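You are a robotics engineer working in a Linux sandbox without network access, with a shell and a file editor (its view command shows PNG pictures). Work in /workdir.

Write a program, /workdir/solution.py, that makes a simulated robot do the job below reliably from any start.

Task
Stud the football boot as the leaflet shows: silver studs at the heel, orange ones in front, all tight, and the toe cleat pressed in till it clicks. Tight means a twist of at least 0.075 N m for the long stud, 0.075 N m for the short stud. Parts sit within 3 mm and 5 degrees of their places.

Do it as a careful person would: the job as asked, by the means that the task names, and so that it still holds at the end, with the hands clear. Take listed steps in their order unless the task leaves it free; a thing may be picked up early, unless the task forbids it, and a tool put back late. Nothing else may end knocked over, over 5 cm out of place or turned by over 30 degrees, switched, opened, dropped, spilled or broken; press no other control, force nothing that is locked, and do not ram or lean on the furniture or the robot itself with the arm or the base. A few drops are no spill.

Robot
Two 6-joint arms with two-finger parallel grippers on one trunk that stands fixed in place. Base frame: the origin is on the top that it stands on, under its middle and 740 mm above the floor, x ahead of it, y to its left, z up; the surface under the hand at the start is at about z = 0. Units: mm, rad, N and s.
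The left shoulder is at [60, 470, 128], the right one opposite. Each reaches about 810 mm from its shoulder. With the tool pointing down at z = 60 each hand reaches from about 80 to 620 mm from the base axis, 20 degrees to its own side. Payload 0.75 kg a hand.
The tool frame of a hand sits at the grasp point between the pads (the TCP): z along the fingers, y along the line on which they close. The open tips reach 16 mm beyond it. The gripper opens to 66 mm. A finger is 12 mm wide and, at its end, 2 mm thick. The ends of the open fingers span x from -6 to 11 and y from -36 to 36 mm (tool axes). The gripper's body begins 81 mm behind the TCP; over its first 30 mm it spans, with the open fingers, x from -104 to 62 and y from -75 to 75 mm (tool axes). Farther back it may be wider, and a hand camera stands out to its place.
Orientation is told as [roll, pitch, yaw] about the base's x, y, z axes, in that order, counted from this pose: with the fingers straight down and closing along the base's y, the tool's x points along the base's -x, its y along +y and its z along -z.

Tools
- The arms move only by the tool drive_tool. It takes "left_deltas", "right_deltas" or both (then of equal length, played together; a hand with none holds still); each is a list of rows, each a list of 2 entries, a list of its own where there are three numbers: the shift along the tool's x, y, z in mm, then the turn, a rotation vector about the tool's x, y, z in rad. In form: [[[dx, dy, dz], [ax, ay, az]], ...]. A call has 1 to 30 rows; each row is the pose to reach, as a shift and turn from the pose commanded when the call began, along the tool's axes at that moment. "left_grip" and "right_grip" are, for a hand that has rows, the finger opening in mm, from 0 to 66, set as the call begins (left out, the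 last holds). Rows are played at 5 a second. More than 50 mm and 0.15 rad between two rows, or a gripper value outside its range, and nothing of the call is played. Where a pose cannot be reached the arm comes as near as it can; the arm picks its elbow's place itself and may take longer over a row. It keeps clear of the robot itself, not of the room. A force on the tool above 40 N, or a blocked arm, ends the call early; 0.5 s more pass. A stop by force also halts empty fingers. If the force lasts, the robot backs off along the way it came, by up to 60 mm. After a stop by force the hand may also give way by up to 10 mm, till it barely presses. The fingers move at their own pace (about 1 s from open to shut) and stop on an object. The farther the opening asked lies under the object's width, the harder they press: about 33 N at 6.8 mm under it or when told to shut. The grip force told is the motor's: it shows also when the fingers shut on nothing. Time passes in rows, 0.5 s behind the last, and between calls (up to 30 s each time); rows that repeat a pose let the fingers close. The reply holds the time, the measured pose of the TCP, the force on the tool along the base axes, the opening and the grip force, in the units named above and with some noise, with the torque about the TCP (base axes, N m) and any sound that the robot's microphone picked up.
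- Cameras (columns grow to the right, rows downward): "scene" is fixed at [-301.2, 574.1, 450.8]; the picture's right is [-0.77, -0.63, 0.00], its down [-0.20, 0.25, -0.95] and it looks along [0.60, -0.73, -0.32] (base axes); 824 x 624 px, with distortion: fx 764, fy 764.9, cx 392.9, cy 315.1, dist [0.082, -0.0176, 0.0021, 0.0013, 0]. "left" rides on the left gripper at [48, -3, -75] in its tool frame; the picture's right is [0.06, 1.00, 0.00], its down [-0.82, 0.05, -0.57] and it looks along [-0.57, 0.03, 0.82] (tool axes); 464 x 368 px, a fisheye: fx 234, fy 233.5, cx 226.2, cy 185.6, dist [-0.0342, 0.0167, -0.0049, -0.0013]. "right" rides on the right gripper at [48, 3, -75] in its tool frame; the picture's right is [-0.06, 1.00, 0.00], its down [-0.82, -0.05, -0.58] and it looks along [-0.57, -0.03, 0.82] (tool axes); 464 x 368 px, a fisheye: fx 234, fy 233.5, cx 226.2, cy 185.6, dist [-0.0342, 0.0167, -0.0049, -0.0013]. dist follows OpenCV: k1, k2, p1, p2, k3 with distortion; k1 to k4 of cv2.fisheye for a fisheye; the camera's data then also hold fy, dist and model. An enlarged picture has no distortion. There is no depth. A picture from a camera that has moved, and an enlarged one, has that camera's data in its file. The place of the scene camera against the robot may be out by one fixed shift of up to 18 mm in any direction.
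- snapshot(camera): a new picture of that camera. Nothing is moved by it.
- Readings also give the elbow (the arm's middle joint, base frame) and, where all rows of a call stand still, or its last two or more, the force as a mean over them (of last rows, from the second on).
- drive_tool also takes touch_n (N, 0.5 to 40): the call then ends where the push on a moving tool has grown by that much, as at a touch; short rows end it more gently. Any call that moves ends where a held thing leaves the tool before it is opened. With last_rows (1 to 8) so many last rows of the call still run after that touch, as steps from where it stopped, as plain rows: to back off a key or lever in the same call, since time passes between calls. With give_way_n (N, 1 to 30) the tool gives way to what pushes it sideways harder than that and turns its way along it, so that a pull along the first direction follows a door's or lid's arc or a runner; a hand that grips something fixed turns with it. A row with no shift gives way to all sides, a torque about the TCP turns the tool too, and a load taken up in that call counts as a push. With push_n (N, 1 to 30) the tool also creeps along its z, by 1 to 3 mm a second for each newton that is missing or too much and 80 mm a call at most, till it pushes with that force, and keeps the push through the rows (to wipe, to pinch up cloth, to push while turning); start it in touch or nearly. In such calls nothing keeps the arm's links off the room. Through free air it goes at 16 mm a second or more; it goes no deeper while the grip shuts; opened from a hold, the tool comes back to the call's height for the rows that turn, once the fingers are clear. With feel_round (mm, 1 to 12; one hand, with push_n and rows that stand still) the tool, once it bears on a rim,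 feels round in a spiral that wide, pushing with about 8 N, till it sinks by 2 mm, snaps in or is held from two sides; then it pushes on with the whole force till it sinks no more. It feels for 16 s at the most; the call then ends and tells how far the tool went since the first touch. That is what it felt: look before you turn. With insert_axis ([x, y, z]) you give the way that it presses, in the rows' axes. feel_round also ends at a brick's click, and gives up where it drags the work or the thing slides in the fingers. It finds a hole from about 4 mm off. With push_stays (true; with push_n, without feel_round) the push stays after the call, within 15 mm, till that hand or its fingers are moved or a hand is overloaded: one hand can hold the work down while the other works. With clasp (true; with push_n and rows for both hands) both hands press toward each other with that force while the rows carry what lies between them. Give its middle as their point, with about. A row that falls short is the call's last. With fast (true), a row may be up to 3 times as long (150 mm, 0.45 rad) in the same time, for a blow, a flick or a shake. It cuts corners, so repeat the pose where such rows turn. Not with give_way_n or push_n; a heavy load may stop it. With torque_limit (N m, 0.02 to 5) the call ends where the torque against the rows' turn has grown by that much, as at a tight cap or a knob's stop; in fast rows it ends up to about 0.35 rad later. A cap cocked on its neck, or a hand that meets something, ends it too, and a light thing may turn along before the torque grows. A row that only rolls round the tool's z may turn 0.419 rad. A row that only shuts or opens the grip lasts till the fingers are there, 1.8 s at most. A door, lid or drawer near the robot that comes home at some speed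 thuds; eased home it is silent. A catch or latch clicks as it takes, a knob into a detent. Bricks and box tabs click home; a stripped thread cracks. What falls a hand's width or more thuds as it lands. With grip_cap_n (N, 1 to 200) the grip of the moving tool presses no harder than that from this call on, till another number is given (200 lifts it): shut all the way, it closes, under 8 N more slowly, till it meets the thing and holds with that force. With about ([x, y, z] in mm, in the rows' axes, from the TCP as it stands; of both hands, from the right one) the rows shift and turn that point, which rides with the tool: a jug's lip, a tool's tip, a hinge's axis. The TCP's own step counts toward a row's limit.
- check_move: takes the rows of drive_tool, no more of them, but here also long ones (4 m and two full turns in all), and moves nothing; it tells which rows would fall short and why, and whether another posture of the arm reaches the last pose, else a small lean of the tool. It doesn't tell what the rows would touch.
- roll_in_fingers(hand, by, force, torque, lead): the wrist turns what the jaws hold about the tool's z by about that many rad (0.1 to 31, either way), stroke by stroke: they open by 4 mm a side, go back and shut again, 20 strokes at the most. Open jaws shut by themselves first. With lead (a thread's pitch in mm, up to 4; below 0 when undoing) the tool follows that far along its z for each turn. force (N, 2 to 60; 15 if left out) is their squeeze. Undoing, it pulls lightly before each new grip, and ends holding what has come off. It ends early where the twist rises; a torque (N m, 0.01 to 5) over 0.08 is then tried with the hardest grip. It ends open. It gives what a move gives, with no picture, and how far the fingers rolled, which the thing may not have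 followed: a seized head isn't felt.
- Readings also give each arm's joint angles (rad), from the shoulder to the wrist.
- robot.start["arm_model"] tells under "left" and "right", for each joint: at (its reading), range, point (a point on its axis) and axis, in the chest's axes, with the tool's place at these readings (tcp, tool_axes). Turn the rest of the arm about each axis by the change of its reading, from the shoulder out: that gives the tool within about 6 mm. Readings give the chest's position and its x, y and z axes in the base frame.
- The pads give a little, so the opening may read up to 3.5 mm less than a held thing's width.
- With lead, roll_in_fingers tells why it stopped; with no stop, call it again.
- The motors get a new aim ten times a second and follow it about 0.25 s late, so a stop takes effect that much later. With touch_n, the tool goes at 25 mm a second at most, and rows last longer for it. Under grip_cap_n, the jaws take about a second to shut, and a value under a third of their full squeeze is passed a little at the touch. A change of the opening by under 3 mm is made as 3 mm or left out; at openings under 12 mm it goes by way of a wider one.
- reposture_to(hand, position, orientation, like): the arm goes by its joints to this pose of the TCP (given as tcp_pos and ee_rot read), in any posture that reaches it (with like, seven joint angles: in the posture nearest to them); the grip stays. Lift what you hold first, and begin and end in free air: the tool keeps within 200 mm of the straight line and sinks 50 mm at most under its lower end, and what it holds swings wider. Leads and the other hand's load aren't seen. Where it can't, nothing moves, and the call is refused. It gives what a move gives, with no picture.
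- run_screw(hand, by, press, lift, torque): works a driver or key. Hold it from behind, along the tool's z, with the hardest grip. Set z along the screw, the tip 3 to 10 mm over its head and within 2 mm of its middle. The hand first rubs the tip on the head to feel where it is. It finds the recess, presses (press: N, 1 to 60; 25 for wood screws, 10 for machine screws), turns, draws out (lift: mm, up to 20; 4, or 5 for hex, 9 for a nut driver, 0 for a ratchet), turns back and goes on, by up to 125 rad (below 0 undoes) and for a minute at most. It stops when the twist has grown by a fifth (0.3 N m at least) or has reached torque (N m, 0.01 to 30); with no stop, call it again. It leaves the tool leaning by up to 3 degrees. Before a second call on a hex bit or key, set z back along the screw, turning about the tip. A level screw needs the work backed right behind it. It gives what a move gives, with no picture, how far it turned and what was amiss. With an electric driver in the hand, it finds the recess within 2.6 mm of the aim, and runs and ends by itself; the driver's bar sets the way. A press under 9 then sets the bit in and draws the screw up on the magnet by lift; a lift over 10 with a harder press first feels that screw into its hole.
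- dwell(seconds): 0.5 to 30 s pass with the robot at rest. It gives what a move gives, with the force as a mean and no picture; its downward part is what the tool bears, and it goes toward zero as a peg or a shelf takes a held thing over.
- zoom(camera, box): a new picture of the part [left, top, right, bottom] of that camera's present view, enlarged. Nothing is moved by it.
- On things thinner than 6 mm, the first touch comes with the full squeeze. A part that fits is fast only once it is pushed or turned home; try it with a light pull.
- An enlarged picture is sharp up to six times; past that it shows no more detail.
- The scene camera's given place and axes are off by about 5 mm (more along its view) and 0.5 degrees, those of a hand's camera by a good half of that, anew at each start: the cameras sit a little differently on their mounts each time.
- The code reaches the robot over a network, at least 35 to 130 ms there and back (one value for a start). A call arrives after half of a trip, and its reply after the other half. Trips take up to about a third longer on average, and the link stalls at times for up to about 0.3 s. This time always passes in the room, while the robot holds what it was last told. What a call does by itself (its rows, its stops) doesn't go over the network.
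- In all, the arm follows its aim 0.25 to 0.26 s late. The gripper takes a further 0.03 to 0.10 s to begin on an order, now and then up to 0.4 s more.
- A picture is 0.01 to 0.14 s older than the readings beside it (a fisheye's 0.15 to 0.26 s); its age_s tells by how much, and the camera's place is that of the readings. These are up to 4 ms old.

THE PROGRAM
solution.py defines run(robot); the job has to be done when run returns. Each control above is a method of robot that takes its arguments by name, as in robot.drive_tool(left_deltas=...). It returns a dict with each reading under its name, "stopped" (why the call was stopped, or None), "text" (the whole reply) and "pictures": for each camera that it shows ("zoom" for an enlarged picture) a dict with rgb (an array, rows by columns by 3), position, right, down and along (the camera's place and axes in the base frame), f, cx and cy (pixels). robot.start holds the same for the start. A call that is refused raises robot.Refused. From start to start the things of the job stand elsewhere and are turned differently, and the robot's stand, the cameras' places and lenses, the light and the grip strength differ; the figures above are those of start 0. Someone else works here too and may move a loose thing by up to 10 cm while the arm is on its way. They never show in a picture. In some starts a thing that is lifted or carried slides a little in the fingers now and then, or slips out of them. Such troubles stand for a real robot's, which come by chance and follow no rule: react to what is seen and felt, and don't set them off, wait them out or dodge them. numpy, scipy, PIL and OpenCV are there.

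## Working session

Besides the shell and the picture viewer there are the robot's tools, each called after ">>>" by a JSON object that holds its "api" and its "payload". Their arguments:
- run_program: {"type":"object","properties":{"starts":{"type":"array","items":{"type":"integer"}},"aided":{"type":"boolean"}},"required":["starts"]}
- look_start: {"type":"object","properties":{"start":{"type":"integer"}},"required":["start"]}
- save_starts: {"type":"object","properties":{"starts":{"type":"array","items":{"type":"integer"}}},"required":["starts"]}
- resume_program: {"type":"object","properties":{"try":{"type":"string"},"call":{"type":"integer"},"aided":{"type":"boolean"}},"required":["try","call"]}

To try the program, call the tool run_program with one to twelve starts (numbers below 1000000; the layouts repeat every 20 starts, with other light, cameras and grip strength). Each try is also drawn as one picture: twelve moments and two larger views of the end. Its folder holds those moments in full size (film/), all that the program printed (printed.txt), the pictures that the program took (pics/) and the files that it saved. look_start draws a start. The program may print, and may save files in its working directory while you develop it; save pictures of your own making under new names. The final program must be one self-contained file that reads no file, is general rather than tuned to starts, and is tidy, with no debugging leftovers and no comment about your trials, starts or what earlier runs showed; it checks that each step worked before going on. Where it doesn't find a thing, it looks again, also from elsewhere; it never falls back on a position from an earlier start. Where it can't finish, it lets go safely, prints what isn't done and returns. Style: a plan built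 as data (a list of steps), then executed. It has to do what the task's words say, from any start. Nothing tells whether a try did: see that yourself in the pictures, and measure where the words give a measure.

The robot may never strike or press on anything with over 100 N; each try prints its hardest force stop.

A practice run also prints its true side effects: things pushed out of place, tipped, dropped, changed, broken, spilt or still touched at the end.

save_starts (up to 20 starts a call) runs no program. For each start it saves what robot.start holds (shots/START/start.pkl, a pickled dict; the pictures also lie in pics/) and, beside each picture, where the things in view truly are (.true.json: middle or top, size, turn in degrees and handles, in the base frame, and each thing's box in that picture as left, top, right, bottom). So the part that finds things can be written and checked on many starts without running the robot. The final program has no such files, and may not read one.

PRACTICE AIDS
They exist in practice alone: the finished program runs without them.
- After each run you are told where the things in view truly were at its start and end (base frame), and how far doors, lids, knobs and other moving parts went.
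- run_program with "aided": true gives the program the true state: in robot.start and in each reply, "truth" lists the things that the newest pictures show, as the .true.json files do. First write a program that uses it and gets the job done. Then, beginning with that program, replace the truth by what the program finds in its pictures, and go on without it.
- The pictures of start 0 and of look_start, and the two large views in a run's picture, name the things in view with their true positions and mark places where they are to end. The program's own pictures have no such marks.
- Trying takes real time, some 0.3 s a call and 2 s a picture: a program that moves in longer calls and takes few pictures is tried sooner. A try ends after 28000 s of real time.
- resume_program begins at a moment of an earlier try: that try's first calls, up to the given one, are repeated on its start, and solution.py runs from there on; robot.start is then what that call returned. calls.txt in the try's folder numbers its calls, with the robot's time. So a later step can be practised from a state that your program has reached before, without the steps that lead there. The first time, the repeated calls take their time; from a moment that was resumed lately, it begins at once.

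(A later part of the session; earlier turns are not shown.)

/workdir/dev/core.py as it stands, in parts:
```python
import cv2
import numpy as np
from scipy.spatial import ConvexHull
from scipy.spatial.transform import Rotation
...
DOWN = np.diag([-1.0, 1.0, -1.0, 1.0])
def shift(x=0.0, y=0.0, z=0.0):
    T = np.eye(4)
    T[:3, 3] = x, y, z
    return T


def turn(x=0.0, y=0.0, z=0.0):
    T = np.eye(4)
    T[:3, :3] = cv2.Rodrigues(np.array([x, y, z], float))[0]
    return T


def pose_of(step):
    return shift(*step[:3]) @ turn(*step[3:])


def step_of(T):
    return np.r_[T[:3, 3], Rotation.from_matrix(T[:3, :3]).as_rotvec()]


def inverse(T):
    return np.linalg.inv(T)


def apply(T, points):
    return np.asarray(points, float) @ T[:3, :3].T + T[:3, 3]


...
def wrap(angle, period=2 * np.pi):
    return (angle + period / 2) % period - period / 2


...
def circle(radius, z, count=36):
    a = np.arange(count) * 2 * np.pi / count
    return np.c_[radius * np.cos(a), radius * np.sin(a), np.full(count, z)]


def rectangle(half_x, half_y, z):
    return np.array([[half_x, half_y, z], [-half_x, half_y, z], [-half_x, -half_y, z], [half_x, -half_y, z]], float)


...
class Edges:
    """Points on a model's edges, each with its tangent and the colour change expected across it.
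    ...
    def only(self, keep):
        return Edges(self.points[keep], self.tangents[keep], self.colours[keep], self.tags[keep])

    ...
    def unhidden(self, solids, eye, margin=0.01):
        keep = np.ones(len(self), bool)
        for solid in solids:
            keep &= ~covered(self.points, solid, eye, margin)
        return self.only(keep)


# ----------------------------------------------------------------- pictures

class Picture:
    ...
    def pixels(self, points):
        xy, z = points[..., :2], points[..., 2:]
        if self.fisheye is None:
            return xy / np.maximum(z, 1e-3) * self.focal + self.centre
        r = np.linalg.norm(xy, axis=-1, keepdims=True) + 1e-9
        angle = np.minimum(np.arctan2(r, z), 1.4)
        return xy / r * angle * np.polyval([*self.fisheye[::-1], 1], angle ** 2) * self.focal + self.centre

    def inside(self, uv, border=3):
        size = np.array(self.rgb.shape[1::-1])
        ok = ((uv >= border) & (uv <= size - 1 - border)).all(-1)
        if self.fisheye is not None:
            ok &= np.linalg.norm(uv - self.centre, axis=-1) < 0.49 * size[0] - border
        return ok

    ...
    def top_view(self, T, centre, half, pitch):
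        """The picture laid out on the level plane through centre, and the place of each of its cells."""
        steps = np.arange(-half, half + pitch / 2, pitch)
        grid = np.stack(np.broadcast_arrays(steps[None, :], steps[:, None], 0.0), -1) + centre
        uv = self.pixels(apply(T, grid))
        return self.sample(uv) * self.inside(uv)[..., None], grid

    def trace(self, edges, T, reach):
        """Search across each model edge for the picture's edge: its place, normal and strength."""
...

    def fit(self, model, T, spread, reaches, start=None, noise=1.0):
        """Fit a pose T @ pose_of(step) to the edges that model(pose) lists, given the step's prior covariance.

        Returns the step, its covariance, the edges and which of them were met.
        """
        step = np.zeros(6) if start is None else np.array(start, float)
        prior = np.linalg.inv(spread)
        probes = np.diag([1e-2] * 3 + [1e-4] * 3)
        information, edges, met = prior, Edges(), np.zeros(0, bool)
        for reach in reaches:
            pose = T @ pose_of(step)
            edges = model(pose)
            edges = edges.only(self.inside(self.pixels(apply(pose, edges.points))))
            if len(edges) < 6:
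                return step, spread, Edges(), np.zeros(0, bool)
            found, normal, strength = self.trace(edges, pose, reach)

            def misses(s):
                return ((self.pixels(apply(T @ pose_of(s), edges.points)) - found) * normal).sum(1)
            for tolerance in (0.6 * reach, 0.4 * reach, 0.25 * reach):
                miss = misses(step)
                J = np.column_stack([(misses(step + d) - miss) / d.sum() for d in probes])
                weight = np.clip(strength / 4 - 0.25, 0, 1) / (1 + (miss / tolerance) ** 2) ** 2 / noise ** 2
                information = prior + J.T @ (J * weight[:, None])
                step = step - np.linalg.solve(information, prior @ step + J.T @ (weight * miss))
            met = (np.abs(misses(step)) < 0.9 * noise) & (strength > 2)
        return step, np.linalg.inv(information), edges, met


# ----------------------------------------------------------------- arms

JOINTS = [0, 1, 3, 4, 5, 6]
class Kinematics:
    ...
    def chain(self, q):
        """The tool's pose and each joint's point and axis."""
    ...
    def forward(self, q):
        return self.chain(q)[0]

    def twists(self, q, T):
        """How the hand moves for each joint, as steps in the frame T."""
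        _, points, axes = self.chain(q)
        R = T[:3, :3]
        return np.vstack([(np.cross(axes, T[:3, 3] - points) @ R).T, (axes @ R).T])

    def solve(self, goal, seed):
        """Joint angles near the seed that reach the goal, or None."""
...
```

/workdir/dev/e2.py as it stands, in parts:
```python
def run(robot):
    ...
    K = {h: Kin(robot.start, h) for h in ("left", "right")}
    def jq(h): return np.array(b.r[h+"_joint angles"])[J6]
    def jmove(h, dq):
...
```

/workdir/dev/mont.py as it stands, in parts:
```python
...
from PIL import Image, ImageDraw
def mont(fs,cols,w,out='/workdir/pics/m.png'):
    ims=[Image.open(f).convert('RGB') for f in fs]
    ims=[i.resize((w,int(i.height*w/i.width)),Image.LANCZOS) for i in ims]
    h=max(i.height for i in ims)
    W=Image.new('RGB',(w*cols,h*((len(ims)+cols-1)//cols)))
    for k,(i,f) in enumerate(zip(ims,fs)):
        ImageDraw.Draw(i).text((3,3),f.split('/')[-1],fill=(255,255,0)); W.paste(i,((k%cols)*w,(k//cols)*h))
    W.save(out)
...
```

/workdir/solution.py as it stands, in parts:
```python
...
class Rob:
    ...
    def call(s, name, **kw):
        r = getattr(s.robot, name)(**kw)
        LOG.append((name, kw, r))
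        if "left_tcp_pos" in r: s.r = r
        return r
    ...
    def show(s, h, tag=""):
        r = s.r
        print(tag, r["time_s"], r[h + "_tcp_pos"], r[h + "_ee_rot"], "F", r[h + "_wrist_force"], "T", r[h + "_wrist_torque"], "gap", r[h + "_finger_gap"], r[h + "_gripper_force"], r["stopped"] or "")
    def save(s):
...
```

```bash
cd /workdir; python3 - <<'EOF'
s=open('dev/core.py').read()
a=s.index("    def fit(self, model"); b=s.index("# ----------------------------------------------------------------- arms")
s=s[:a]+'''    def settle(self, points, found, normal, trust, T, spread, step, tolerances):
        """The step of the pose T that brings model points onto lines of the picture, and its covariance."""
        prior = np.linalg.inv(spread)

        def misses(s):
            return ((self.pixels(apply(T @ pose_of(s), points)) - found) * normal).sum(1)
        for tolerance in tolerances:
            miss = misses(step)
            J = np.column_stack([(misses(step + d) - miss) / d.sum() for d in np.diag([1e-2] * 3 + [1e-4] * 3)])
            weight = trust / (1 + (miss / tolerance) ** 2) ** 2
            information = prior + J.T @ (J * weight[:, None])
            step = step - np.linalg.solve(information, prior @ step + J.T @ (weight * miss))
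        return step, np.linalg.inv(information), misses(step)

    def fit(self, model, T, spread, reaches, step=np.zeros(6), noise=1.0):
        """Fit the pose T @ pose_of(step) to the edges that model(pose) lists; spread is the step's prior."""
        result = Fit(step, spread, Edges(), np.zeros(0, bool))
        for reach in reaches:
            pose = T @ pose_of(result.step)
            edges = model(pose)
            edges = edges.only(self.inside(self.pixels(apply(pose, edges.points))))
            if len(edges) < 6:
                return Fit(step, spread, Edges(), np.zeros(0, bool))
            found, normal, strength = self.trace(edges, pose, reach)
            trust = np.clip(strength / 4 - 0.25, 0, 1) / noise ** 2
            *solution, miss = self.settle(edges.points, found, normal, trust, T, spread, result.step,
                                          reach * np.array([1.0, 0.6, 0.4]))
            result = Fit(*solution, edges, (np.abs(miss) < noise) & (strength > 2))
        return result


class Fit(NamedTuple):
    step: np.ndarray
    spread: np.ndarray
    edges: Edges
    met: np.ndarray

    def share(self, tag=None):
        """The part of the edges in view (of one tag) that the picture shows where the model has them."""
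        chosen = self.met if tag is None else self.met[self.edges.tags == tag]
        return chosen.sum() / max(len(chosen), 12)


'''+s[b:]
s=s.replace("import cv2\n","from typing import NamedTuple\n\nimport cv2\n",1)
open('dev/core.py','w').write(s)
EOF
cat > dev/core2.py <<'EOF'


def spread_of(*sigmas):
    return np.diag(np.square(sigmas))


def eye_of(T):
    return inverse(T)[:3, 3]


# ----------------------------------------------------------------- things

SOCKETS = np.array([[-97.0, 20.3, 0], [-97.0, -20.3, 0], [17.4, 30, 0], [17.4, -30, 0], [65.4, 27.1, 0], [65.4, -32.9, 0]])
SOLE_HEIGHT = 160.0
RING = 4.8


class Boot:
    name = "boot"

    def __init__(self):
        self.pose = shift(260, 0, SOLE_HEIGHT)
        self.filled = {}

    def edges(self, eye, fine):
        edges = Edges()
        for i, place in enumerate(SOCKETS):
            if i not in self.filled:
                edges += Edges.along(circle(RING, 0) + place, (0, 0, 1), 1.2, tag=i)
        return edges

    def marks(self, picture, T, half):
        pitch = 1.0
        view, grid = picture.top_view(T, np.zeros(3), half, pitch)
        dy, dx = np.mgrid[-9:10, -9:10] * pitch
        radius, angle = np.hypot(dx, dy), np.arctan2(dy, dx)

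        def mean(image, mask):
            return cv2.filter2D(image, -1, (mask / mask.sum()).astype(np.float32))
        blue = view[..., 2]
        core = mean(blue, radius < 3.5)
        rim = np.min([mean(blue, (radius > 5.6) & (radius < 7.8) & (np.cos(angle - a) > 0.87))
                      for a in np.arange(8) * np.pi / 4], 0)
        score = (rim - core) / (rim + core + 30)
        peaks = (score == cv2.dilate(score, np.ones((15, 15)))) & (score > 0.33)
        return grid[peaks][np.argsort(-score[peaks])[:12]]

    def locate(self, picture, T, spread, lost):
        marks = self.marks(picture, T, 330 if lost else 150)
        free = SOCKETS[[i for i in range(6) if i not in self.filled]]
        seen, model = marks[:, 0] + 1j * marks[:, 1], free[:, 0] + 1j * free[:, 1]
        guesses = [(1, s - m) for s in seen for m in model]
        for (s0, s1) in permutations(seen, 2):
            for (m0, m1) in combinations(model, 2):
                k = (s1 - s0) / (m1 - m0)
                if 0.82 < abs(k) < 1.2:
                    guesses.append((k, s0 - k * m0))
        best, pairs = 0.0, None
        for k, t in guesses:
            if not lost and (abs(t) > 30 or abs(np.angle(k)) > 0.2):
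                continue
            apart = np.abs((k * model + t)[:, None] - seen)
            near = apart.min(1)
            merit = np.clip(1 - (near / 9) ** 2, 0, None).sum() - abs(t) / 2000 - abs(np.angle(k)) / 20
            if merit > best:
                best, pairs = merit, (free[near < 8], marks[apart.argmin(1)[near < 8]], k, t)
        if pairs is None or best < (3.3 if lost else 0.5):
            return None
        points, marks, k, t = pairs
        found = picture.pixels(apply(T, marks))
        start = np.array([t.real, t.imag, 0, 0, 0, np.angle(k)])
        return start, np.repeat(points, 2, 0), np.repeat(found, 2, 0), np.tile(np.eye(2), (len(points), 1))


BLOCK_TOP = 20.0
BLOCKS = {"left": (np.array([0.0, 215.0, 0.0]), 60.0, 25.0), "right": (np.array([-10.0, -232.5, 0.0]), 80.0, 47.5)}


class Kit:
    name = "kit"

    def __init__(self):
        self.pose = shift(270, 0, 0)
        self.side = "left"

    def edges(self, eye, fine):
        middle, half_x, half_y = BLOCKS[self.side]
        edges = Edges.along(rectangle(half_x, half_y, BLOCK_TOP) + middle, (-1, 0, 0), 3.0)
        if fine:
            mat = Edges.along(rectangle(120, 300, 6), (1, 0, 0), 6.0, tag=1)
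            turned_away = np.cross(mat.tangents, eye - mat.points)[:, 2] > 0
            edges += mat.only(turned_away & (np.linalg.norm(mat.points - middle, axis=1) < 200))
        return edges

    def locate(self, picture, T, spread, lost):
        middle, half_x, half_y = BLOCKS[self.side]
        pitch = 2.0
        view, grid = picture.top_view(T, middle + [0, 0, BLOCK_TOP], 300 if lost else 150, pitch)
        warmth = np.clip((view[..., 0] - view[..., 1]) / (view.sum(2) + 60) / 0.06, -1, 1)
        dy, dx = np.mgrid[-52:53, -52:53] * pitch
        best = (0.0,)
        for angle in np.radians(np.arange(-40, 41, 4) if lost else np.arange(-8, 9, 4)):
            along, across = dx * np.cos(angle) + dy * np.sin(angle), dy * np.cos(angle) - dx * np.sin(angle)
            out = np.maximum(np.abs(along) - half_x, np.abs(across) - half_y)
            wood, mat = (out < 0) & (out > -14), (out > 0) & (out < 14)
            score = cv2.filter2D(warmth, -1, (wood / wood.sum() - mat / mat.sum()).astype(np.float32) / 2,
                                 borderType=cv2.BORDER_CONSTANT)
            best = max(best, (score.max(), angle, score.argmax()))
        if best[0] < (0.5 if lost else 0.3):
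            return None
        move = shift(*grid.reshape(-1, 3)[best[2]] - [0, 0, BLOCK_TOP]) @ turn(0, 0, best[1]) @ shift(*-middle)
        points = rectangle(half_x, half_y, BLOCK_TOP) + middle
        found = picture.pixels(apply(T @ move, points))
        return step_of(move), np.repeat(points, 2, 0), np.repeat(found, 2, 0), np.tile(np.eye(2), (4, 1))


# ----------------------------------------------------------------- hands

TIP = np.array([0.0, 0.0, 16.0])
PLAY = np.array([2.0, 15.0, 8.0, 3.5, 5.0, 2.5]) * 1e-3


def finger_solids(gap):
    return [np.array([[x, side * (gap / 2 + y), z] for z, xs, ys in
                      ((16, (-3, 8), (-0.5, 2)), (-45, (-27, 27), (2, 22)), (-67, (-21, 21), (3, 22)))
                      for x in xs for y in ys], float) for side in (1, -1)]


class Hand:
    def __init__(self, robot, side):
        self.robot, self.side = robot, side
        self.arm = Kinematics(robot.start, side)
        self.bias = np.zeros(12)
        self.note(robot.start)
        self.last_seen = self.q
        self.mount = inverse(self.arm.forward(self.q)) @ Picture(robot.start["pictures"][side]).read_pose
        self.lens = Picture(robot.start["pictures"][side])

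    def note(self, reply):
        read = shift(*reply[self.side + "_tcp_pos"])
        read[:3, :3] = Rotation.from_euler("xyz", reply[self.side + "_ee_rot"]).as_matrix()
        joints = np.array(reply[self.side + "_joint angles"])[JOINTS]
        q = self.arm.solve(read @ DOWN, joints)
        self.q = q if q is not None and np.abs(q - joints).max() < 0.02 else joints
        self.gap = reply[self.side + "_finger_gap"]
        self.reply = reply
        return reply

    @property
    def offset(self):
        return self.bias[:6] + self.bias[6:]

    @property
    def pose(self):
        return self.arm.forward(self.q + self.offset)

    def joints_for(self, pose, seed=None):
        q = self.arm.solve(pose, (self.q if seed is None else seed) + self.offset)
        return None if q is None else q - self.offset

    def aim_for(self, pose):
        """Joint readings for a pose, in the arm's usual posture."""
        toward = pose[:3, 3] - 200 * pose[:3, 2] - self.arm.points[1]
        home = self.arm.home[:3, 3] - self.arm.points[1]
        swing = wrap(np.arctan2(toward[1], toward[0]) - np.arctan2(home[1], home[0]))
        seed = self.arm.zero.copy()
        seed[0] += swing * self.arm.axes[0, 2]
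        seed[1:5] = 0.2, 1.3, 0.0, 1.6
        T, _, axes = self.arm.chain(seed)
        seed[5] += Rotation.from_matrix(pose[:3, :3] @ T[:3, :3].T).as_rotvec() @ axes[5]
        q = self.joints_for(pose, seed)
        if q is None:
            return None
        q[5] = wrap(q[5])
        return q

    def drive(self, aims, grip=None, **options):
        """Play joint aims as rows, in as many calls as they need."""
        poses = [self.arm.forward(self.q)]
        for q in aims:
            start = poses[-1]
            step = step_of(inverse(start) @ self.arm.forward(q))
            parts = int(max(np.linalg.norm(step[:3]) / 48, np.linalg.norm(step[3:]) / 0.145)) + 1
            poses += [start @ pose_of(step * (k + 1) / parts) for k in range(parts)]
        if grip is not None:
            options[self.side + "_grip"] = float(grip)
        while len(poses) > 1:
            steps = [step_of(inverse(poses[0]) @ T) for T in poses[1:21]]
            options[self.side + "_deltas"] = [[s[:3].tolist(), s[3:].tolist()] for s in steps]
            reply = self.note(self.robot.drive_tool(**options))
            if reply["stopped"]:
                break
            poses = poses[20:]
        return reply

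    def follow(self, path, rest=True, **options):
        """Go along joint readings. Each joint is led by its play, which is taken back at the end."""
        aims, last, lead = [], self.q, np.zeros(6)
        for q in path:
            moving = np.abs(q - last) > 6e-4
            lead = np.where(moving, np.sign(q - last) * PLAY, lead)
            last = np.where(moving, q, last)
            aims.append(q + lead)
        return self.drive(aims + ([aims[-1], path[-1]] if rest else []), **options)

    def line(self, goal, stride=25.0):
        start = self.pose
        step = step_of(inverse(start) @ goal)
        count = int(max(np.linalg.norm(step[:3]) / stride, np.linalg.norm(step[3:]) / 0.1)) + 1
        path = [self.q]
        for k in range(1, count + 1):
            path.append(self.joints_for(start @ pose_of(step * k / count), path[-1]))
        return path[1:]

    def swing(self, q, **options):
        far = np.linalg.norm(self.arm.forward(q)[:3, 3] - self.arm.forward(self.q)[:3, 3])
        count = int(max(far / 28, np.abs(q - self.q).max() / 0.11)) + 1
        return self.follow(list(np.linspace(self.q, q, count + 1)[1:]), **options)

    def move(self, goal, within=None, stride=25.0, **options):
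        reply = self.follow(self.line(goal, stride), **options)
        for _ in range(4 if within else 0):
            if reply["stopped"] or np.linalg.norm(self.pose[:3, 3] - goal[:3, 3]) < within:
                break
            reply = self.follow(self.line(goal))
        return reply

    def picture(self, around=None, size=50):
        if around is None:
            return Picture(self.robot.snapshot(camera=self.side)["pictures"][self.side])
        u, v = self.lens.pixels(apply(inverse(self.mount), around))
        box = [int(u - size), int(max(v - size, 0)), int(u + size), int(max(v - size, 0) + 2 * size)]
        return Picture(self.robot.zoom(camera=self.side, box=box)["pictures"]["zoom"])


class World:
    """A Kalman filter over each arm's joint offsets (lasting and passing) and the poses of boot and kit."""

    PARTS = {"left": slice(0, 12), "right": slice(12, 24), "boot": slice(24, 30), "kit": slice(30, 36)}
    PASSING = np.array([0.004, 0.008, 0.008, 0.008, 0.008, 0.008])

    def __init__(self, robot):
        self.hands = {side: Hand(robot, side) for side in ("left", "right")}
        self.boot, self.kit = Boot(), Kit()
        arm = [0.015, 0.025, 0.025, 0.04, 0.04, 0.04, *self.PASSING]
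        self.spread = spread_of(*arm, *arm, 200, 200, 2, 0.02, 0.02, 3, 200, 200, 0.3, 0.002, 0.002, 1)

    def loosen(self, thing, *sigmas):
        part = self.PARTS[thing.name]
        self.spread[part, part] += spread_of(*sigmas)

    def age(self, hand):
        travel = np.abs(hand.q - hand.last_seen) @ [1, 1, 1, 0.5, 0.5, 0.15]
        keep = np.exp(-travel / 0.8 - 0.01)
        part = self.PARTS[hand.side]
        passing = slice(part.start + 6, part.stop)
        hand.bias[6:] *= keep
        self.spread[passing] *= keep
        self.spread[:, passing] *= keep
        self.spread[passing, passing] += spread_of(*self.PASSING) * (1 - keep ** 2)
        hand.last_seen = hand.q

    def predict(self, hand, thing):
        H = np.zeros((6, 36))
        H[:, self.PARTS[thing.name]] = np.eye(6)
        H[:, self.PARTS[hand.side]] = np.tile(-hand.arm.twists(hand.q + hand.offset, thing.pose), 2)
        return inverse(hand.pose @ hand.mount) @ thing.pose, H

    def absorb(self, hand, thing, fit):
        T, H = self.predict(hand, thing)
        seen = T @ pose_of(fit.step)
        S = H @ self.spread @ H.T
        gain = self.spread @ H.T @ np.linalg.inv(S)
        self.spread -= gain @ (S - fit.spread) @ gain.T
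        for _ in range(3):
            change = gain @ step_of(inverse(self.predict(hand, thing)[0]) @ seen)
            for each in self.hands.values():
                each.bias += change[self.PARTS[each.side]]
            for each in (self.boot, self.kit):
                each.pose = each.pose @ pose_of(change[self.PARTS[each.name]])

    def observe(self, hand, thing, picture, lost=False, held=()):
        self.age(hand)
        T, H = self.predict(hand, thing)
        match = thing.locate(picture, T, None, lost)
        if match is None:
            return None
        step, *lines = match
        before = thing.pose, self.spread.copy()
        if lost:
            thing.pose, step = thing.pose @ pose_of(step), np.zeros(6)
            self.loosen(thing, 30, 30, 1, 0.005, 0.005, 0.2)
            T, H = self.predict(hand, thing)
        S = H @ self.spread @ H.T
        step = picture.settle(*lines, 0.3, T, S, step, (50, 20, 10))[0]
        solids = [apply(inverse(hand.mount), s) for s in [*finger_solids(hand.gap), *held]]

        def model(pose, fine):
            return thing.edges(eye_of(pose), fine).unhidden([apply(inverse(pose), s) for s in solids], eye_of(pose))
        fit = picture.fit(lambda pose: model(pose, False), T, S, (9, 5) if thing is self.kit else (4,), step)
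        fit = picture.fit(lambda pose: model(pose, True), T, S, (4, 2.5, 2), fit.step, 0.8)
        if fit.share() < 0.5:
            thing.pose, self.spread = before
            return None
        self.absorb(hand, thing, fit)
        return fit
EOF
sed -i 's/^from typing import NamedTuple/from itertools import combinations, permutations\nfrom typing import NamedTuple/' dev/core.py
cat > dev/harness.py <<'EOF'

import pickle, traceback
np.set_printoptions(precision=2, suppress=True, linewidth=200)
class Rec:
    def __init__(s, robot):
        s.robot = robot; s.start = robot.start; s.Refused = robot.Refused; s.log = [("start", {}, robot.start)]; s.extra = []
    def __getattr__(s, name):
        f = getattr(s.robot, name)
        def g(**kw):
            r = f(**kw); s.log.append((name, kw, r)); return r
        return g
    def save(s): pickle.dump((s.log, s.extra), open("log.pkl", "wb"))
def words(r):
    keep = [l for l in r["text"].split("\n") if not l.startswith(("left_", "right_", "chest", "time_s", "left joints", "right joints", "truth"))]
    return " | ".join(keep)
def show(h, tag=""):
    r = h.reply; s = h.side
    print(tag, r["time_s"], r[s+"_tcp_pos"], "F", r[s+"_wrist_force"], "T", r[s+"_wrist_torque"], "gap", r[s+"_finger_gap"], r[s+"_gripper_force"], words(r))
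def run(robot):
    rec = Rec(robot)
    try: main(rec)
    except Exception: traceback.print_exc(); print(traceback.format_exc())
    rec.save()
EOF
cat > dev/e4.py <<'EOF'
def main(robot):
    w = World(robot)
    tb = [t for t in robot.start["truth"] if "boot" in t["name"]][0]
    for side, sg in (("left", 1), ("right", -1)):
        h = w.hands[side]
        h.swing(h.aim_for(shift(250, sg*300, 300) @ DOWN))
    for side, sg in (("left", 1), ("right", -1)):
        h = w.hands[side]
        w.kit.side = side
        h.swing(h.aim_for(shift(270, sg*210, 260) @ turn(0,0,-sg*1.57) @ shift(40,0,0) @ DOWN))
        f = w.observe(h, w.kit, h.picture(), lost=True)
        print(side, "kit", f and f.share(), step_of(w.kit.pose), np.degrees(h.offset))
        for g in (66, 30):
            h.drive([h.q], grip=g)
            h.picture(np.array([2,0,16.]), 90 if g>50 else 50)
        h.drive([h.q], grip=66)
        c = np.array(tb["centre"])
        w.boot.pose = shift(c[0], c[1], 160) @ turn(0,0,np.radians(tb["yaw"]))
        q = h.aim_for(shift(c[0], c[1]+sg*20, 250) @ turn(0,0,-sg*1.0) @ DOWN)
        for roll in (0, 1.0, 2.0, 2.9, -2.9, -2, -1, 0):
            q[5] = roll
            if roll == 0: h.swing(q)
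            else:
                q = h.q.copy(); q[5] = roll
                h.drive(list(np.linspace(h.q, q, 3+int(abs(roll-h.q[5])/.14))[1:])+[q])
            f = w.observe(h, w.boot, h.picture(), lost=roll==0)
            print(side, "boot", f and round(f.share(),2), step_of(w.boot.pose), np.degrees(h.offset))
            robot.extra.append((side, h.q.copy(), w.predict(h, w.boot)[0], f and f.spread, h.mount))
        h.swing(h.aim_for(shift(250, sg*300, 300) @ DOWN))
EOF
cat dev/core.py dev/core2.py dev/harness.py dev/e4.py > solution.py
```

```text
(no output)
```

>>> {"api": "run_program", "payload": {"starts": [3,4,16], "aided": true}}

```text
start 3: the program ran to its end; ended at 85 s after 54 calls; force stops 0; side effects: none; picture: runs/008_start3/film.png
truly, at the start (base frame, mm): mounted football boot middle [212.0, -1.0, 85.0], turned -112.0 degrees; long stud middle [255.0, 190.0, 25.0], turned -90.0 degrees; long stud middle [195.0, 190.0, 25.0], turned -90.0 degrees; short stud middle [270.0, -230.0, 23.0], turned -90.0 degrees; short stud middle [215.0, -230.0, 23.0], turned -90.0 degrees; short stud middle [270.0, -285.0, 23.0], turned -90.0 degrees; short stud middle [215.0, -285.0, 23.0], turned -90.0 degrees; toe cleat middle [160.0, -257.0, 24.0], turned -90.0 degrees; stud kit board middle [225.0, -25.0, 10.0], turned -90.0 degrees; stud leaflet middle [520.0, -25.0, 133.0], turned -90.0 degrees
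truly, at the end (base frame, mm): mounted football boot middle [212.0, -1.0, 85.0], turned -112.0 degrees; long stud middle [255.0, 190.0, 25.0], turned -90.0 degrees; long stud middle [195.0, 190.0, 25.0], turned -90.0 degrees; short stud middle [270.0, -230.0, 23.0], turned -90.0 degrees; short stud middle [215.0, -230.0, 23.0], turned -90.0 degrees; short stud middle [270.0, -285.0, 23.0], turned -90.0 degrees; short stud middle [215.0, -285.0, 23.0], turned -90.0 degrees; toe cleat middle [160.0, -257.0, 24.0], turned -90.0 degrees; stud kit board middle [225.0, -25.0, 10.0], turned -90.0 degrees; stud leaflet middle [520.0, -25.0, 133.0], turned -90.0 degrees
left kit 1.0 [216.68 -22.46  -0.06  -0.     0.    -0.03] [-0.   -0.61 -0.45 -0.41  0.58  0.  ]
left boot 0.76 [210.79  -3.32 161.32  -0.01   0.02  -1.98] [-0.    0.55 -0.55 -0.57  0.36 -0.02]
left boot 0.78 [211.47  -3.45 161.32  -0.01   0.01  -1.98] [ 0.04  0.51 -0.53 -0.5   0.44 -0.21]
left boot 0.77 [211.93  -3.56 161.35  -0.01   0.01  -1.98] [ 0.04  0.51 -0.59 -0.28  0.34  0.04]
left boot 0.87 [212.04  -3.29 161.38  -0.     0.01  -1.98] [ 0.03  0.56 -0.64 -0.11  0.21  0.21]
left boot 0.84 [211.7   -2.99 161.47   0.     0.01  -1.98] [-0.07  0.6  -0.69  0.04  0.13  0.11]
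left boot 0.85 [211.28  -2.88 161.49   0.     0.01  -1.98] [-0.11  0.61 -0.75 -0.08  0.08 -0.06]
left boot 0.94 [211.    -3.11 161.52   0.     0.01  -1.98] [-0.14  0.64 -0.72 -0.27  0.08 -0.19]
left boot 0.74 [210.97  -4.78 161.32  -0.     0.01  -1.98] [-0.1   0.55 -0.73 -0.33  0.2  -0.1 ]
right kit None [218.26 -26.12  -0.41  -0.    -0.    -0.03] [0. 0. 0. 0. 0. 0.]
right boot 0.83 [220.12  -9.97 160.44  -0.01   0.    -1.94] [ 0.12  0.98  0.36 -3.46 -1.6  -0.03]
right boot 0.76 [219.95 -10.03 160.4   -0.01   0.    -1.94] [ 0.01  0.93  0.4  -3.71 -1.54 -0.23]
right boot 0.87 [220.99  -9.81 160.34  -0.01   0.    -1.94] [-0.06  0.91  0.54 -3.97 -1.29 -0.1 ]
right boot 0.84 [221.37  -9.62 160.29  -0.01   0.01  -1.94] [-0.02  0.86  0.65 -3.79 -1.08 -0.28]
right boot 0.73 [221.77  -9.6  160.29  -0.01   0.01  -1.94] [ 0.01  0.89  0.6  -3.69 -1.01 -0.1 ]
right boot 0.79 [221.63  -9.66 160.31  -0.01   0.    -1.94] [ 0.07  0.91  0.53 -3.32 -1.11 -0.24]
right boot 0.75 [221.51  -9.98 160.35  -0.01   0.    -1.93] [ 0.14  1.04  0.31 -3.33 -1.45 -0.54]
right boot 0.82 [219.76 -10.49 160.37  -0.01   0.    -1.93] [ 0.12  0.96  0.29 -3.43 -1.5  -0.5 ]

start 4: the program ran to its end; ended at 87 s after 54 calls; force stops 0; side effects: none; picture: runs/008_start4/film.png
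truly, at the start (base frame, mm): mounted football boot middle [223.0, 3.0, 85.0], turned -77.0 degrees; long stud middle [255.0, 190.0, 25.0], turned -90.0 degrees; long stud middle [195.0, 190.0, 25.0], turned -90.0 degrees; short stud middle [270.0, -230.0, 23.0], turned -90.0 degrees; short stud middle [215.0, -230.0, 23.0], turned -90.0 degrees; short stud middle [270.0, -285.0, 23.0], turned -90.0 degrees; short stud middle [215.0, -285.0, 23.0], turned -90.0 degrees; toe cleat middle [160.0, -257.0, 24.0], turned -90.0 degrees; stud kit board middle [225.0, -25.0, 10.0], turned -90.0 degrees; stud leaflet middle [520.0, -25.0, 133.0], turned -90.0 degrees
truly, at the end (base frame, mm): mounted football boot middle [223.0, 3.0, 85.0], turned -77.0 degrees; long stud middle [255.0, 190.0, 25.0], turned -90.0 degrees; long stud middle [195.0, 190.0, 25.0], turned -90.0 degrees; short stud middle [270.0, -230.0, 23.0], turned -90.0 degrees; short stud middle [215.0, -230.0, 23.0], turned -90.0 degrees; short stud middle [270.0, -285.0, 23.0], turned -90.0 degrees; short stud middle [215.0, -285.0, 23.0], turned -90.0 degrees; toe cleat middle [160.0, -257.0, 24.0], turned -90.0 degrees; stud kit board middle [225.0, -25.0, 10.0], turned -90.0 degrees; stud leaflet middle [520.0, -25.0, 133.0], turned -90.0 degrees
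left kit 1.0 [214.9  -29.36  -0.     0.    -0.    -0.01] [-0.    0.08  0.09  2.01  0.34 -0.  ]
left boot 0.64 [217.06  -5.67 161.4   -0.01   0.02  -1.37] [-0.    1.24 -0.08  1.69  0.11  0.01]
left boot 0.77 [218.02  -6.65 161.39  -0.01   0.02  -1.36] [-0.    1.14 -0.01  1.73  0.26  0.04]
left boot 0.66 [218.78  -6.79 161.38  -0.01   0.02  -1.36] [ 0.06  1.07 -0.05  1.91  0.25 -0.06]
left boot 0.75 [219.13  -6.52 161.41  -0.01   0.02  -1.37] [ 0.09  1.14 -0.07  2.08  0.18  0.1 ]
left boot 0.73 [219.54  -6.43 161.5   -0.     0.01  -1.37] [ 0.03  1.17 -0.12  2.21  0.07  0.24]
left boot 0.66 [219.31  -6.26 161.56  -0.     0.02  -1.37] [-0.01  1.25 -0.19  2.17 -0.19  0.03]
left boot 0.88 [218.64  -6.24 161.58  -0.     0.02  -1.37] [-0.08  1.3  -0.28  1.95 -0.23 -0.22]
left boot 0.66 [217.33  -8.08 161.71  -0.     0.02  -1.37] [-0.06  1.31 -0.26  1.89 -0.19 -0.21]
right kit None [216.86 -33.05  -0.39  -0.    -0.    -0.02] [0. 0. 0. 0. 0. 0.]
right boot 0.55 [225.16  -0.09 160.59  -0.    -0.    -1.37] [-0.06  0.53  0.09  1.6  -1.51  0.02]
right boot 0.56 [223.51  -0.58 160.55  -0.    -0.    -1.37] [-0.13  0.52  0.12  1.84 -1.19  0.01]
right boot None [223.51  -0.58 160.55  -0.    -0.    -1.37] [-0.12  0.51  0.12  1.83 -1.19  0.02]
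right boot 0.56 [224.21  -0.31 160.57  -0.    -0.    -1.37] [-0.05  0.81  0.48  1.94 -0.88  0.17]
right boot 0.54 [225.14   0.01 160.59  -0.    -0.    -1.37] [-0.01  0.56  0.2   1.86 -1.19 -0.09]
right boot None [225.14   0.01 160.59  -0.    -0.    -1.37] [-0.02  0.56  0.19  1.85 -1.2  -0.08]
right boot 0.58 [225.06  -0.79 160.62  -0.    -0.    -1.37] [ 0.02  0.62 -0.07  1.68 -1.31 -0.3 ]
right boot 0.53 [223.47  -0.53 160.53  -0.    -0.    -1.36] [ 0.01  0.59 -0.03  1.63 -1.24 -0.27]

start 16: the program ran to its end; ended at 83 s after 54 calls; force stops 0; side effects: none; picture: runs/008_start16/film.png
truly, at the start (base frame, mm): mounted football boot middle [219.0, 7.0, 85.0], turned 46.0 degrees; long stud middle [255.0, 190.0, 25.0], turned -90.0 degrees; long stud middle [195.0, 190.0, 25.0], turned -90.0 degrees; short stud middle [270.0, -230.0, 23.0], turned -90.0 degrees; short stud middle [215.0, -230.0, 23.0], turned -90.0 degrees; short stud middle [270.0, -285.0, 23.0], turned -90.0 degrees; short stud middle [215.0, -285.0, 23.0], turned -90.0 degrees; toe cleat middle [160.0, -257.0, 24.0], turned -90.0 degrees; stud leaflet middle [520.0, -25.0, 133.0], turned -90.0 degrees; stud kit board middle [225.0, -25.0, 10.0], turned -90.0 degrees
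truly, at the end (base frame, mm): mounted football boot middle [219.0, 7.0, 85.0], turned 46.0 degrees; long stud middle [255.0, 190.0, 25.0], turned -90.0 degrees; long stud middle [195.0, 190.0, 25.0], turned -90.0 degrees; short stud middle [270.0, -230.0, 23.0], turned -90.0 degrees; short stud middle [215.0, -230.0, 23.0], turned -90.0 degrees; short stud middle [270.0, -285.0, 23.0], turned -90.0 degrees; short stud middle [215.0, -285.0, 23.0], turned -90.0 degrees; toe cleat middle [160.0, -257.0, 24.0], turned -90.0 degrees; stud kit board middle [225.0, -25.0, 10.0], turned -90.0 degrees; stud leaflet middle [520.0, -25.0, 133.0], turned -90.0 degrees
left kit 0.9759615384615384 [233.43 -18.52   0.02   0.     0.     0.  ] [ 0.   -0.27 -0.33 -2.52 -1.4   0.01]
left boot None [219.    7.  160.    0.    0.    0.8] [ 0.   -0.25 -0.3  -2.44 -1.35  0.01]
left boot 0.54 [230.11  14.74 160.76   0.    -0.     0.82] [ 0.01  0.61 -0.29 -2.36 -1.39  0.01]
left boot 0.61 [232.39  15.22 160.72   0.    -0.     0.83] [-0.01  0.57 -0.36 -2.24 -1.37  0.87]
left boot 0.53 [232.8   16.   160.7   -0.     0.     0.82] [ 0.03  0.72 -0.29 -2.32 -1.22  0.82]
left boot 0.53 [233.05  16.27 160.77  -0.01   0.     0.82] [ 0.01  0.74 -0.37 -2.26 -1.22  0.66]
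left boot 0.57 [232.89  16.71 160.76  -0.01   0.     0.82] [ 0.04  0.72 -0.46 -2.27 -1.31  0.56]
left boot None [232.89  16.71 160.76  -0.01   0.     0.82] [ 0.03  0.67 -0.46 -2.29 -1.3   0.54]
left boot None [232.89  16.71 160.76  -0.01   0.     0.82] [ 0.01  0.63 -0.46 -2.31 -1.29  0.52]
right kit 1.0 [231.48 -19.23  -0.2    0.     0.    -0.08] [ 0.15  0.63  0.48 -2.28  0.9  -0.15]
right boot None [219.    7.  160.    0.    0.    0.8] [ 0.14  0.58  0.44 -2.2   0.87 -0.15]
right boot None [219.    7.  160.    0.    0.    0.8] [ 0.14  0.58  0.44 -2.2   0.87 -0.15]
right boot None [219.    7.  160.    0.    0.    0.8] [ 0.14  0.58  0.44 -2.2   0.87 -0.15]
right boot None [219.    7.  160.    0.    0.    0.8] [ 0.14  0.58  0.44 -2.2   0.87 -0.15]
right boot None [219.    7.  160.    0.    0.    0.8] [ 0.14  0.58  0.44 -2.19  0.86 -0.15]
right boot None [219.    7.  160.    0.    0.    0.8] [ 0.14  0.58  0.44 -2.19  0.86 -0.15]
right boot None [219.    7.  160.    0.    0.    0.8] [ 0.14  0.58  0.44 -2.19  0.86 -0.15]
right boot None [219.    7.  160.    0.    0.    0.8] [ 0.14  0.57  0.44 -2.19  0.86 -0.15]
```

```bash
cd /workdir; cat > dev/replay.py <<'EOF'
import pickle, sys, numpy as np, cv2
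class Fake:
    class Refused(Exception): pass
    def __init__(s, run):
        s.log, s.extra0 = pickle.load(open(f'/workdir/runs/{run}/log.pkl','rb')); s.start=s.log[0][2]; s.i=0; s.extra=[]
    def __getattr__(s, name):
        def g(**kw):
            s.i+=1
            if s.i>=len(s.log): raise StopIteration
            n,k,r=s.log[s.i]
            if n!=name: raise StopIteration(f'diverged at {s.i}: {n} vs {name}')
            return r
        return g
def overlay(ns, pic, T, fit, scale=2, label=''):
    im=cv2.resize(pic.rgb.astype(np.uint8),None,fx=scale,fy=scale,interpolation=cv2.INTER_CUBIC)
    if fit is not None and len(fit.edges):
        uv=(pic.pixels(ns['apply'](T@ns['pose_of'](fit.step),fit.edges.points))+.5)*scale-.5
        for p,m in zip(uv,fit.met): cv2.circle(im,(int(p[0]*8),int(p[1]*8)),8,(0,255,0) if m else (255,0,0),-1,cv2.LINE_AA,3)
    cv2.putText(im,label,(5,18),0,.6,(255,255,0),2)
    return im
def sheet(ims,cols,out='/workdir/pics/m.png'):
    h=max(i.shape[0] for i in ims); w=max(i.shape[1] for i in ims)
    W=np.zeros((h*((len(ims)+cols-1)//cols),w*cols,3),np.uint8)
    for k,i in enumerate(ims): W[(k//cols)*h:(k//cols)*h+i.shape[0],(k%cols)*w:(k%cols)*w+i.shape[1]]=i
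    cv2.imwrite(out,W[...,::-1])
def load(*files):
    ns={}
    exec(compile(''.join(open('/workdir/'+f).read() for f in files),'all','exec'),ns)
    fits={}
    f0=ns['Picture'].fit
    def fit(self,model,T,*a,**k):
        r=f0(self,model,T,*a,**k); self.last=(T,r); return r
    ns['Picture'].fit=fit
    i0=ns['Picture'].__init__; pics=[]
    def init(self,d): i0(self,d); self.last=(None,None); pics.append(self)
    ns['Picture'].__init__=init
    return ns,pics
EOF
python3 - <<'EOF'
import sys; sys.path.insert(0,'/workdir/dev')
from replay import *
import io,contextlib
ims=[]
for run,idx in (('008_start4',(3,15,19)),('008_start16',(3,4,15,17,18,20))):
    ns,pics=load('dev/core.py','dev/core2.py','dev/harness.py','dev/e4.py')
    with contextlib.redirect_stdout(io.StringIO()): ns['main'](Fake(run))
    pics=pics[4:]
    for i in idx: ims.append(overlay(ns,pics[i],*pics[i].last,scale=1.3,label=str(i)))
    if run.endswith('4'): ims[1]=overlay(ns,pics[11],*pics[11].last,scale=1.3,label='11')
sheet(ims,3)
EOF
```

```text
(no output)
```

View /workdir/pics/m.png

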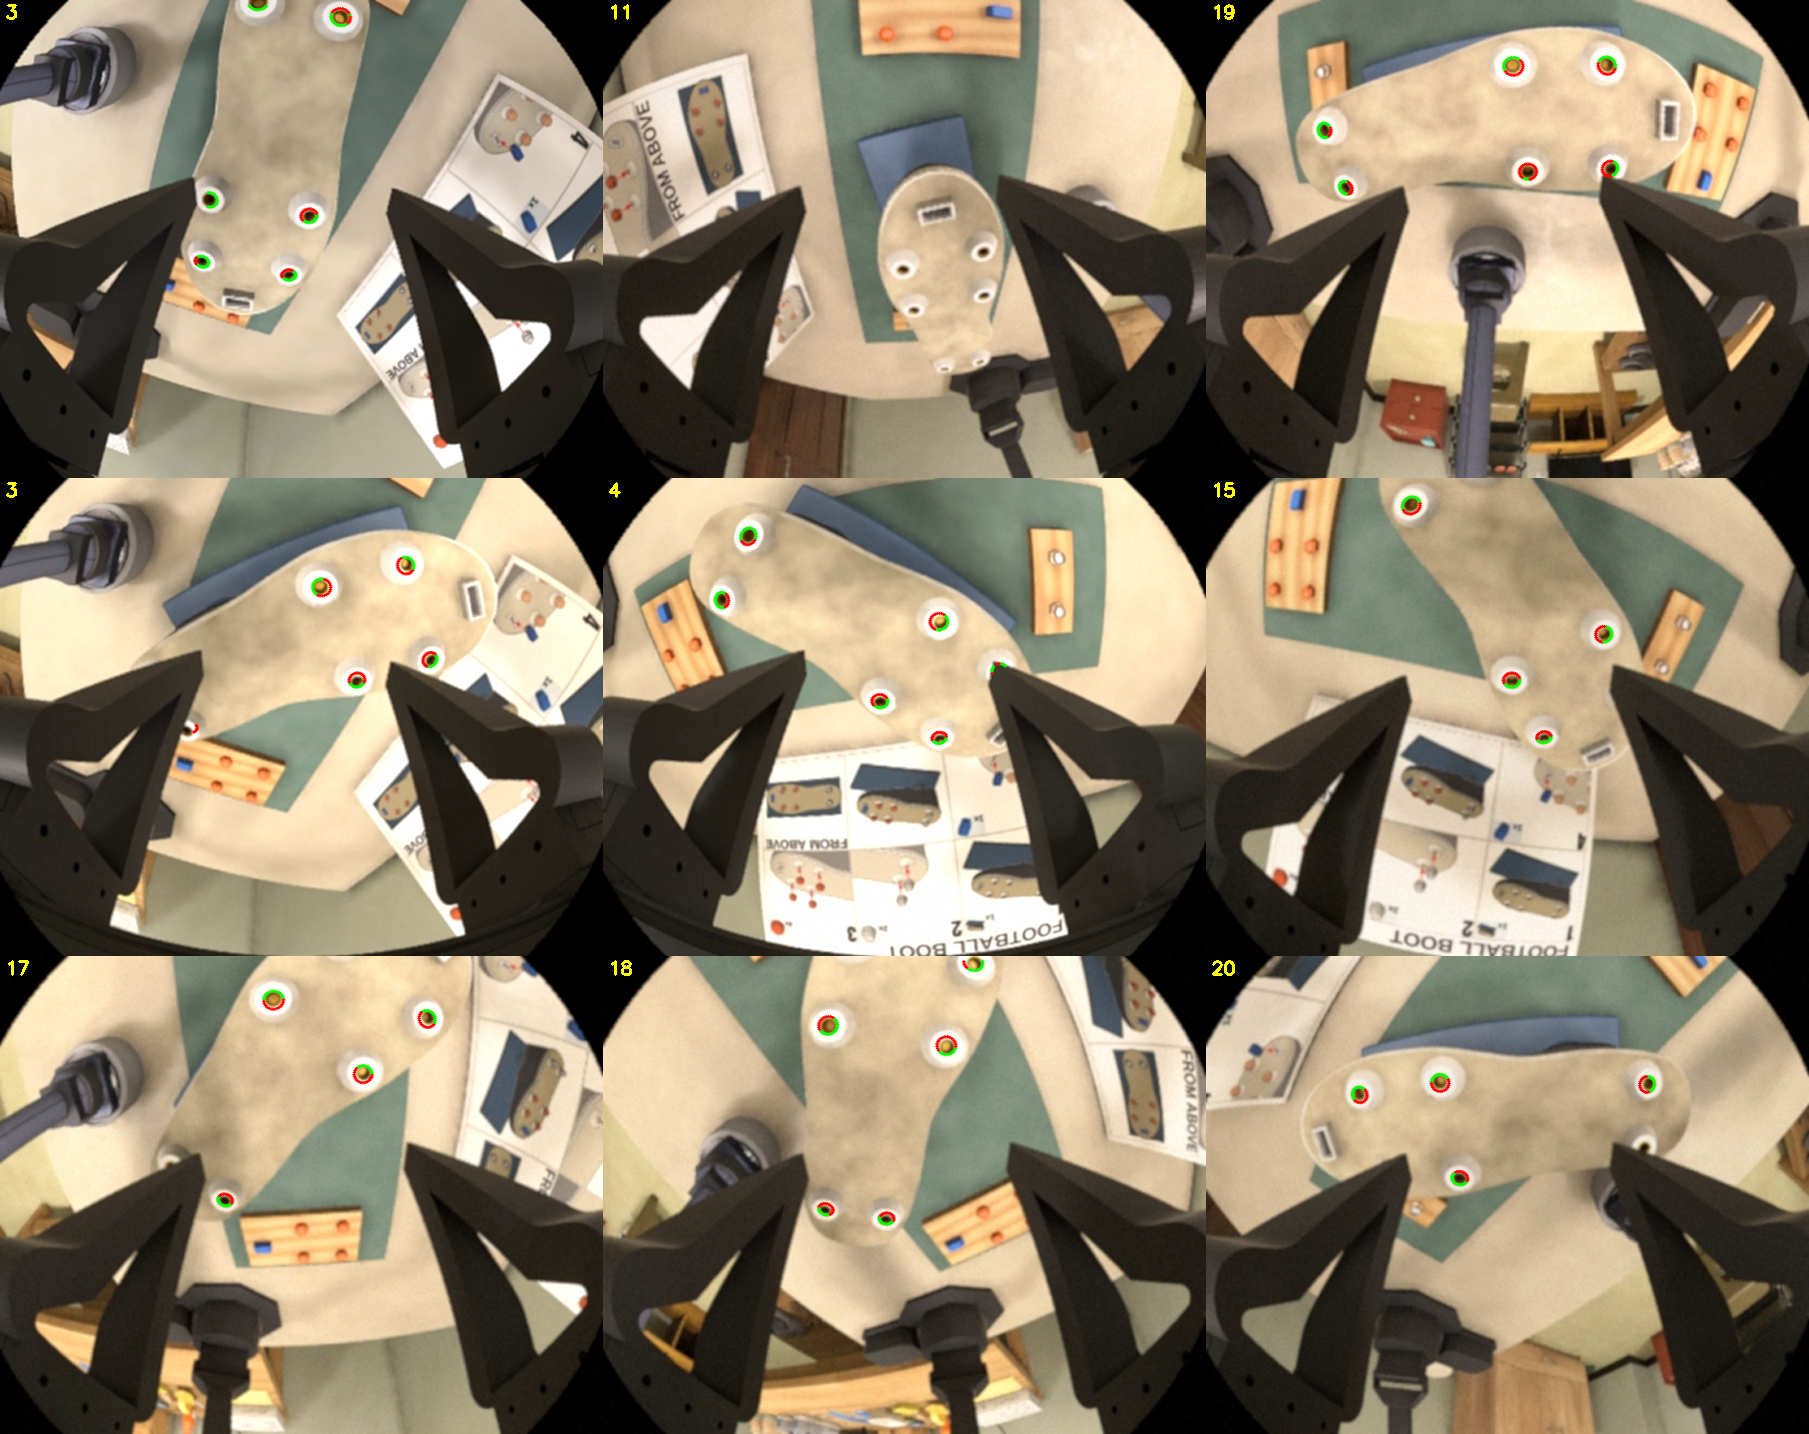

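```bash
cd /workdir; python3 - <<'EOF'
s=open('dev/core.py').read()
a=s.index("    def settle(self"); b=s.index("    def fit(self, model")
s=s[:a]+'''    def settle(self, points, found, normal, trust, T, spread, step, tolerances, tags=None, bloom=0.7):
        """The step of the pose T that brings model points onto lines of the picture, its covariance, the misses.

        Light and blur move an edge, so all lines of one tag may lie off by a common amount (about bloom px).
        """
        groups = np.zeros((len(points), 0)) if tags is None else tags[:, None] == np.unique(tags)
        prior = block_diag(np.linalg.inv(spread), np.eye(groups.shape[1]) * 10 / bloom ** 2)
        x = np.r_[step, np.zeros(groups.shape[1])]

        def misses(s):
            return ((self.pixels(apply(T @ pose_of(s), points)) - found) * normal).sum(1) + groups @ x[6:]
        for tolerance in tolerances:
            miss = misses(x[:6])
            J = np.column_stack([(misses(x[:6] + d) - miss) / d.sum() for d in np.diag([1e-2] * 3 + [1e-4] * 3)]
                                + [groups])
            weight = trust / (1 + (miss / tolerance) ** 2) ** 2
            information = prior + J.T @ (J * weight[:, None])
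            x = x - np.linalg.solve(information, prior @ x + J.T @ (weight * miss))
        return x[:6], np.linalg.inv(information)[:6, :6], misses(x[:6])

'''+s[b:]
s=s.replace("reach * np.array([1.0, 0.6, 0.4]))","reach * np.array([1.5, 0.7, 0.4]), edges.tags, bloom)").replace("step=np.zeros(6), noise=1.0):","step=np.zeros(6), noise=1.0, bloom=0.7):")
s=s.replace("from scipy.spatial import ConvexHull","from scipy.linalg import block_diag\nfrom scipy.spatial import ConvexHull")
open('dev/core.py','w').write(s)
s=open('dev/core2.py').read()
s=s.replace("RING = 4.8","RING = 4.6").replace("else (4,), step)","else (4,), step, bloom=thing.bloom)").replace("fit.step, 0.8)","fit.step, 0.8, thing.bloom)")
s=s.replace('name = "boot"','name, bloom = "boot", 3.0').replace('name = "kit"','name, bloom = "kit", 0.7')
open('dev/core2.py','w').write(s)
EOF
cat > dev/a7.py <<'EOF'
import sys; sys.path.insert(0,'/workdir/dev')
from replay import *
import io,contextlib
ims=[]
for run in sys.argv[1:]:
    ns,pics=load('dev/core.py','dev/core2.py','dev/harness.py','dev/e4.py')
    F=Fake(run)
    b=io.StringIO()
    with contextlib.redirect_stdout(b): ns['main'](F)
    print([l.split()[2][:4] for l in b.getvalue().splitlines()])
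    globals().update({k:ns[k] for k in ('inverse','step_of','apply','pose_of','Picture')})
    zs=[r['pictures']['zoom'] for n,k,r in F.log if n=='zoom']
    gaps=[F.log[i-1][2][k['camera']+'_finger_gap'] for i,(n,k,r) in enumerate(F.log) if n=='zoom']
    for si,side in enumerate(('left','right')):
        E=[e for e in F.extra if e[0]==side][:7]
        M=E[0][4]
        # boot pose in nominal tool frame
        B=[M@e[2] for e in E]
        # find tool point (x,y,16) that stays put in the boot frame; and the direction
        A=[];bb=[]
        for T in B:
            Ti=inverse(T); A.append(np.c_[Ti[:3,:2],-np.eye(3)]); bb.append(-(Ti[:3,2]*16+Ti[:3,3]))
        x,res=np.linalg.lstsq(np.vstack(A),np.concatenate(bb),rcond=None)[:2]
        A2=[];b2=[]
        for T in B:
            Ti=inverse(T); A2.append(np.c_[Ti[:3,:2],-np.eye(3)]); b2.append(-(Ti[:3,2]))
        d=np.linalg.lstsq(np.vstack(A2),np.concatenate(b2),rcond=None)[0]
        print(run,side,'axis at',x[:2],'rms',np.sqrt(res/21),'dir deg',np.degrees(d[:2]),gaps[2*si:2*si+2])
        for k in (0,1):
            p=Picture(zs[2*si+k])
            im,grid=p.top_view(inverse(M),np.array([x[0],x[1],16.]),40,.1)
            im=np.clip(im*1.5,0,255).astype(np.uint8).transpose(1,0,2)[::-1].copy()
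            g=gaps[2*si+k]
            for s in (-1,1): cv2.rectangle(im,(int(400+s*g*5),350),(int(400+s*(g*5+20)),450),(255,255,0),1)
            ims.append(im[290:520])
sheet(ims,2)
EOF
python3 dev/a7.py 008_start3 008_start4 008_start16
```

```text
['1.0', '1.0', '1.0', '1.0', '1.0', '1.0', '1.0', '1.0', '1.0', 'None', '1.0', '1.0', '1.0', '1.0', '1.0', '1.0', '1.0', '1.0']
008_start3 left axis at [-0.66 -1.43] rms [0.67] dir deg [-0.09 -0.24] [65.9, 30.0]
008_start3 right axis at [ 2.39 -0.75] rms [0.58] dir deg [ 0.35 -0.08] [65.9, 30.0]
['1.0', '1.0', '1.0', '1.0', '1.0', '1.0', '0.99', '1.0', '1.0', 'None', '1.0', '1.0', '1.0', '1.0', '1.0', '0.97', '1.0', '1.0']
008_start4 left axis at [ 0.8  -1.82] rms [1.01] dir deg [ 0.06 -0.32] [66.0, 30.0]
008_start4 right axis at [2.11 0.49] rms [0.72] dir deg [-0.19  0.22] [66.0, 30.0]
['0.97', '1.0', '1.0', '1.0', '1.0', '0.99', '1.0', '1.0', '1.0', '1.0', '1.0', '1.0', '1.0', '1.0', '1.0', '1.0', '1.0', '1.0']
008_start16 left axis at [ 1.91 -0.3 ] rms [0.69] dir deg [ 0.07 -0.02] [66.0, 30.0]
008_start16 right axis at [0.78 2.67] rms [0.94] dir deg [-0.07  0.32] [66.0, 30.0]
```

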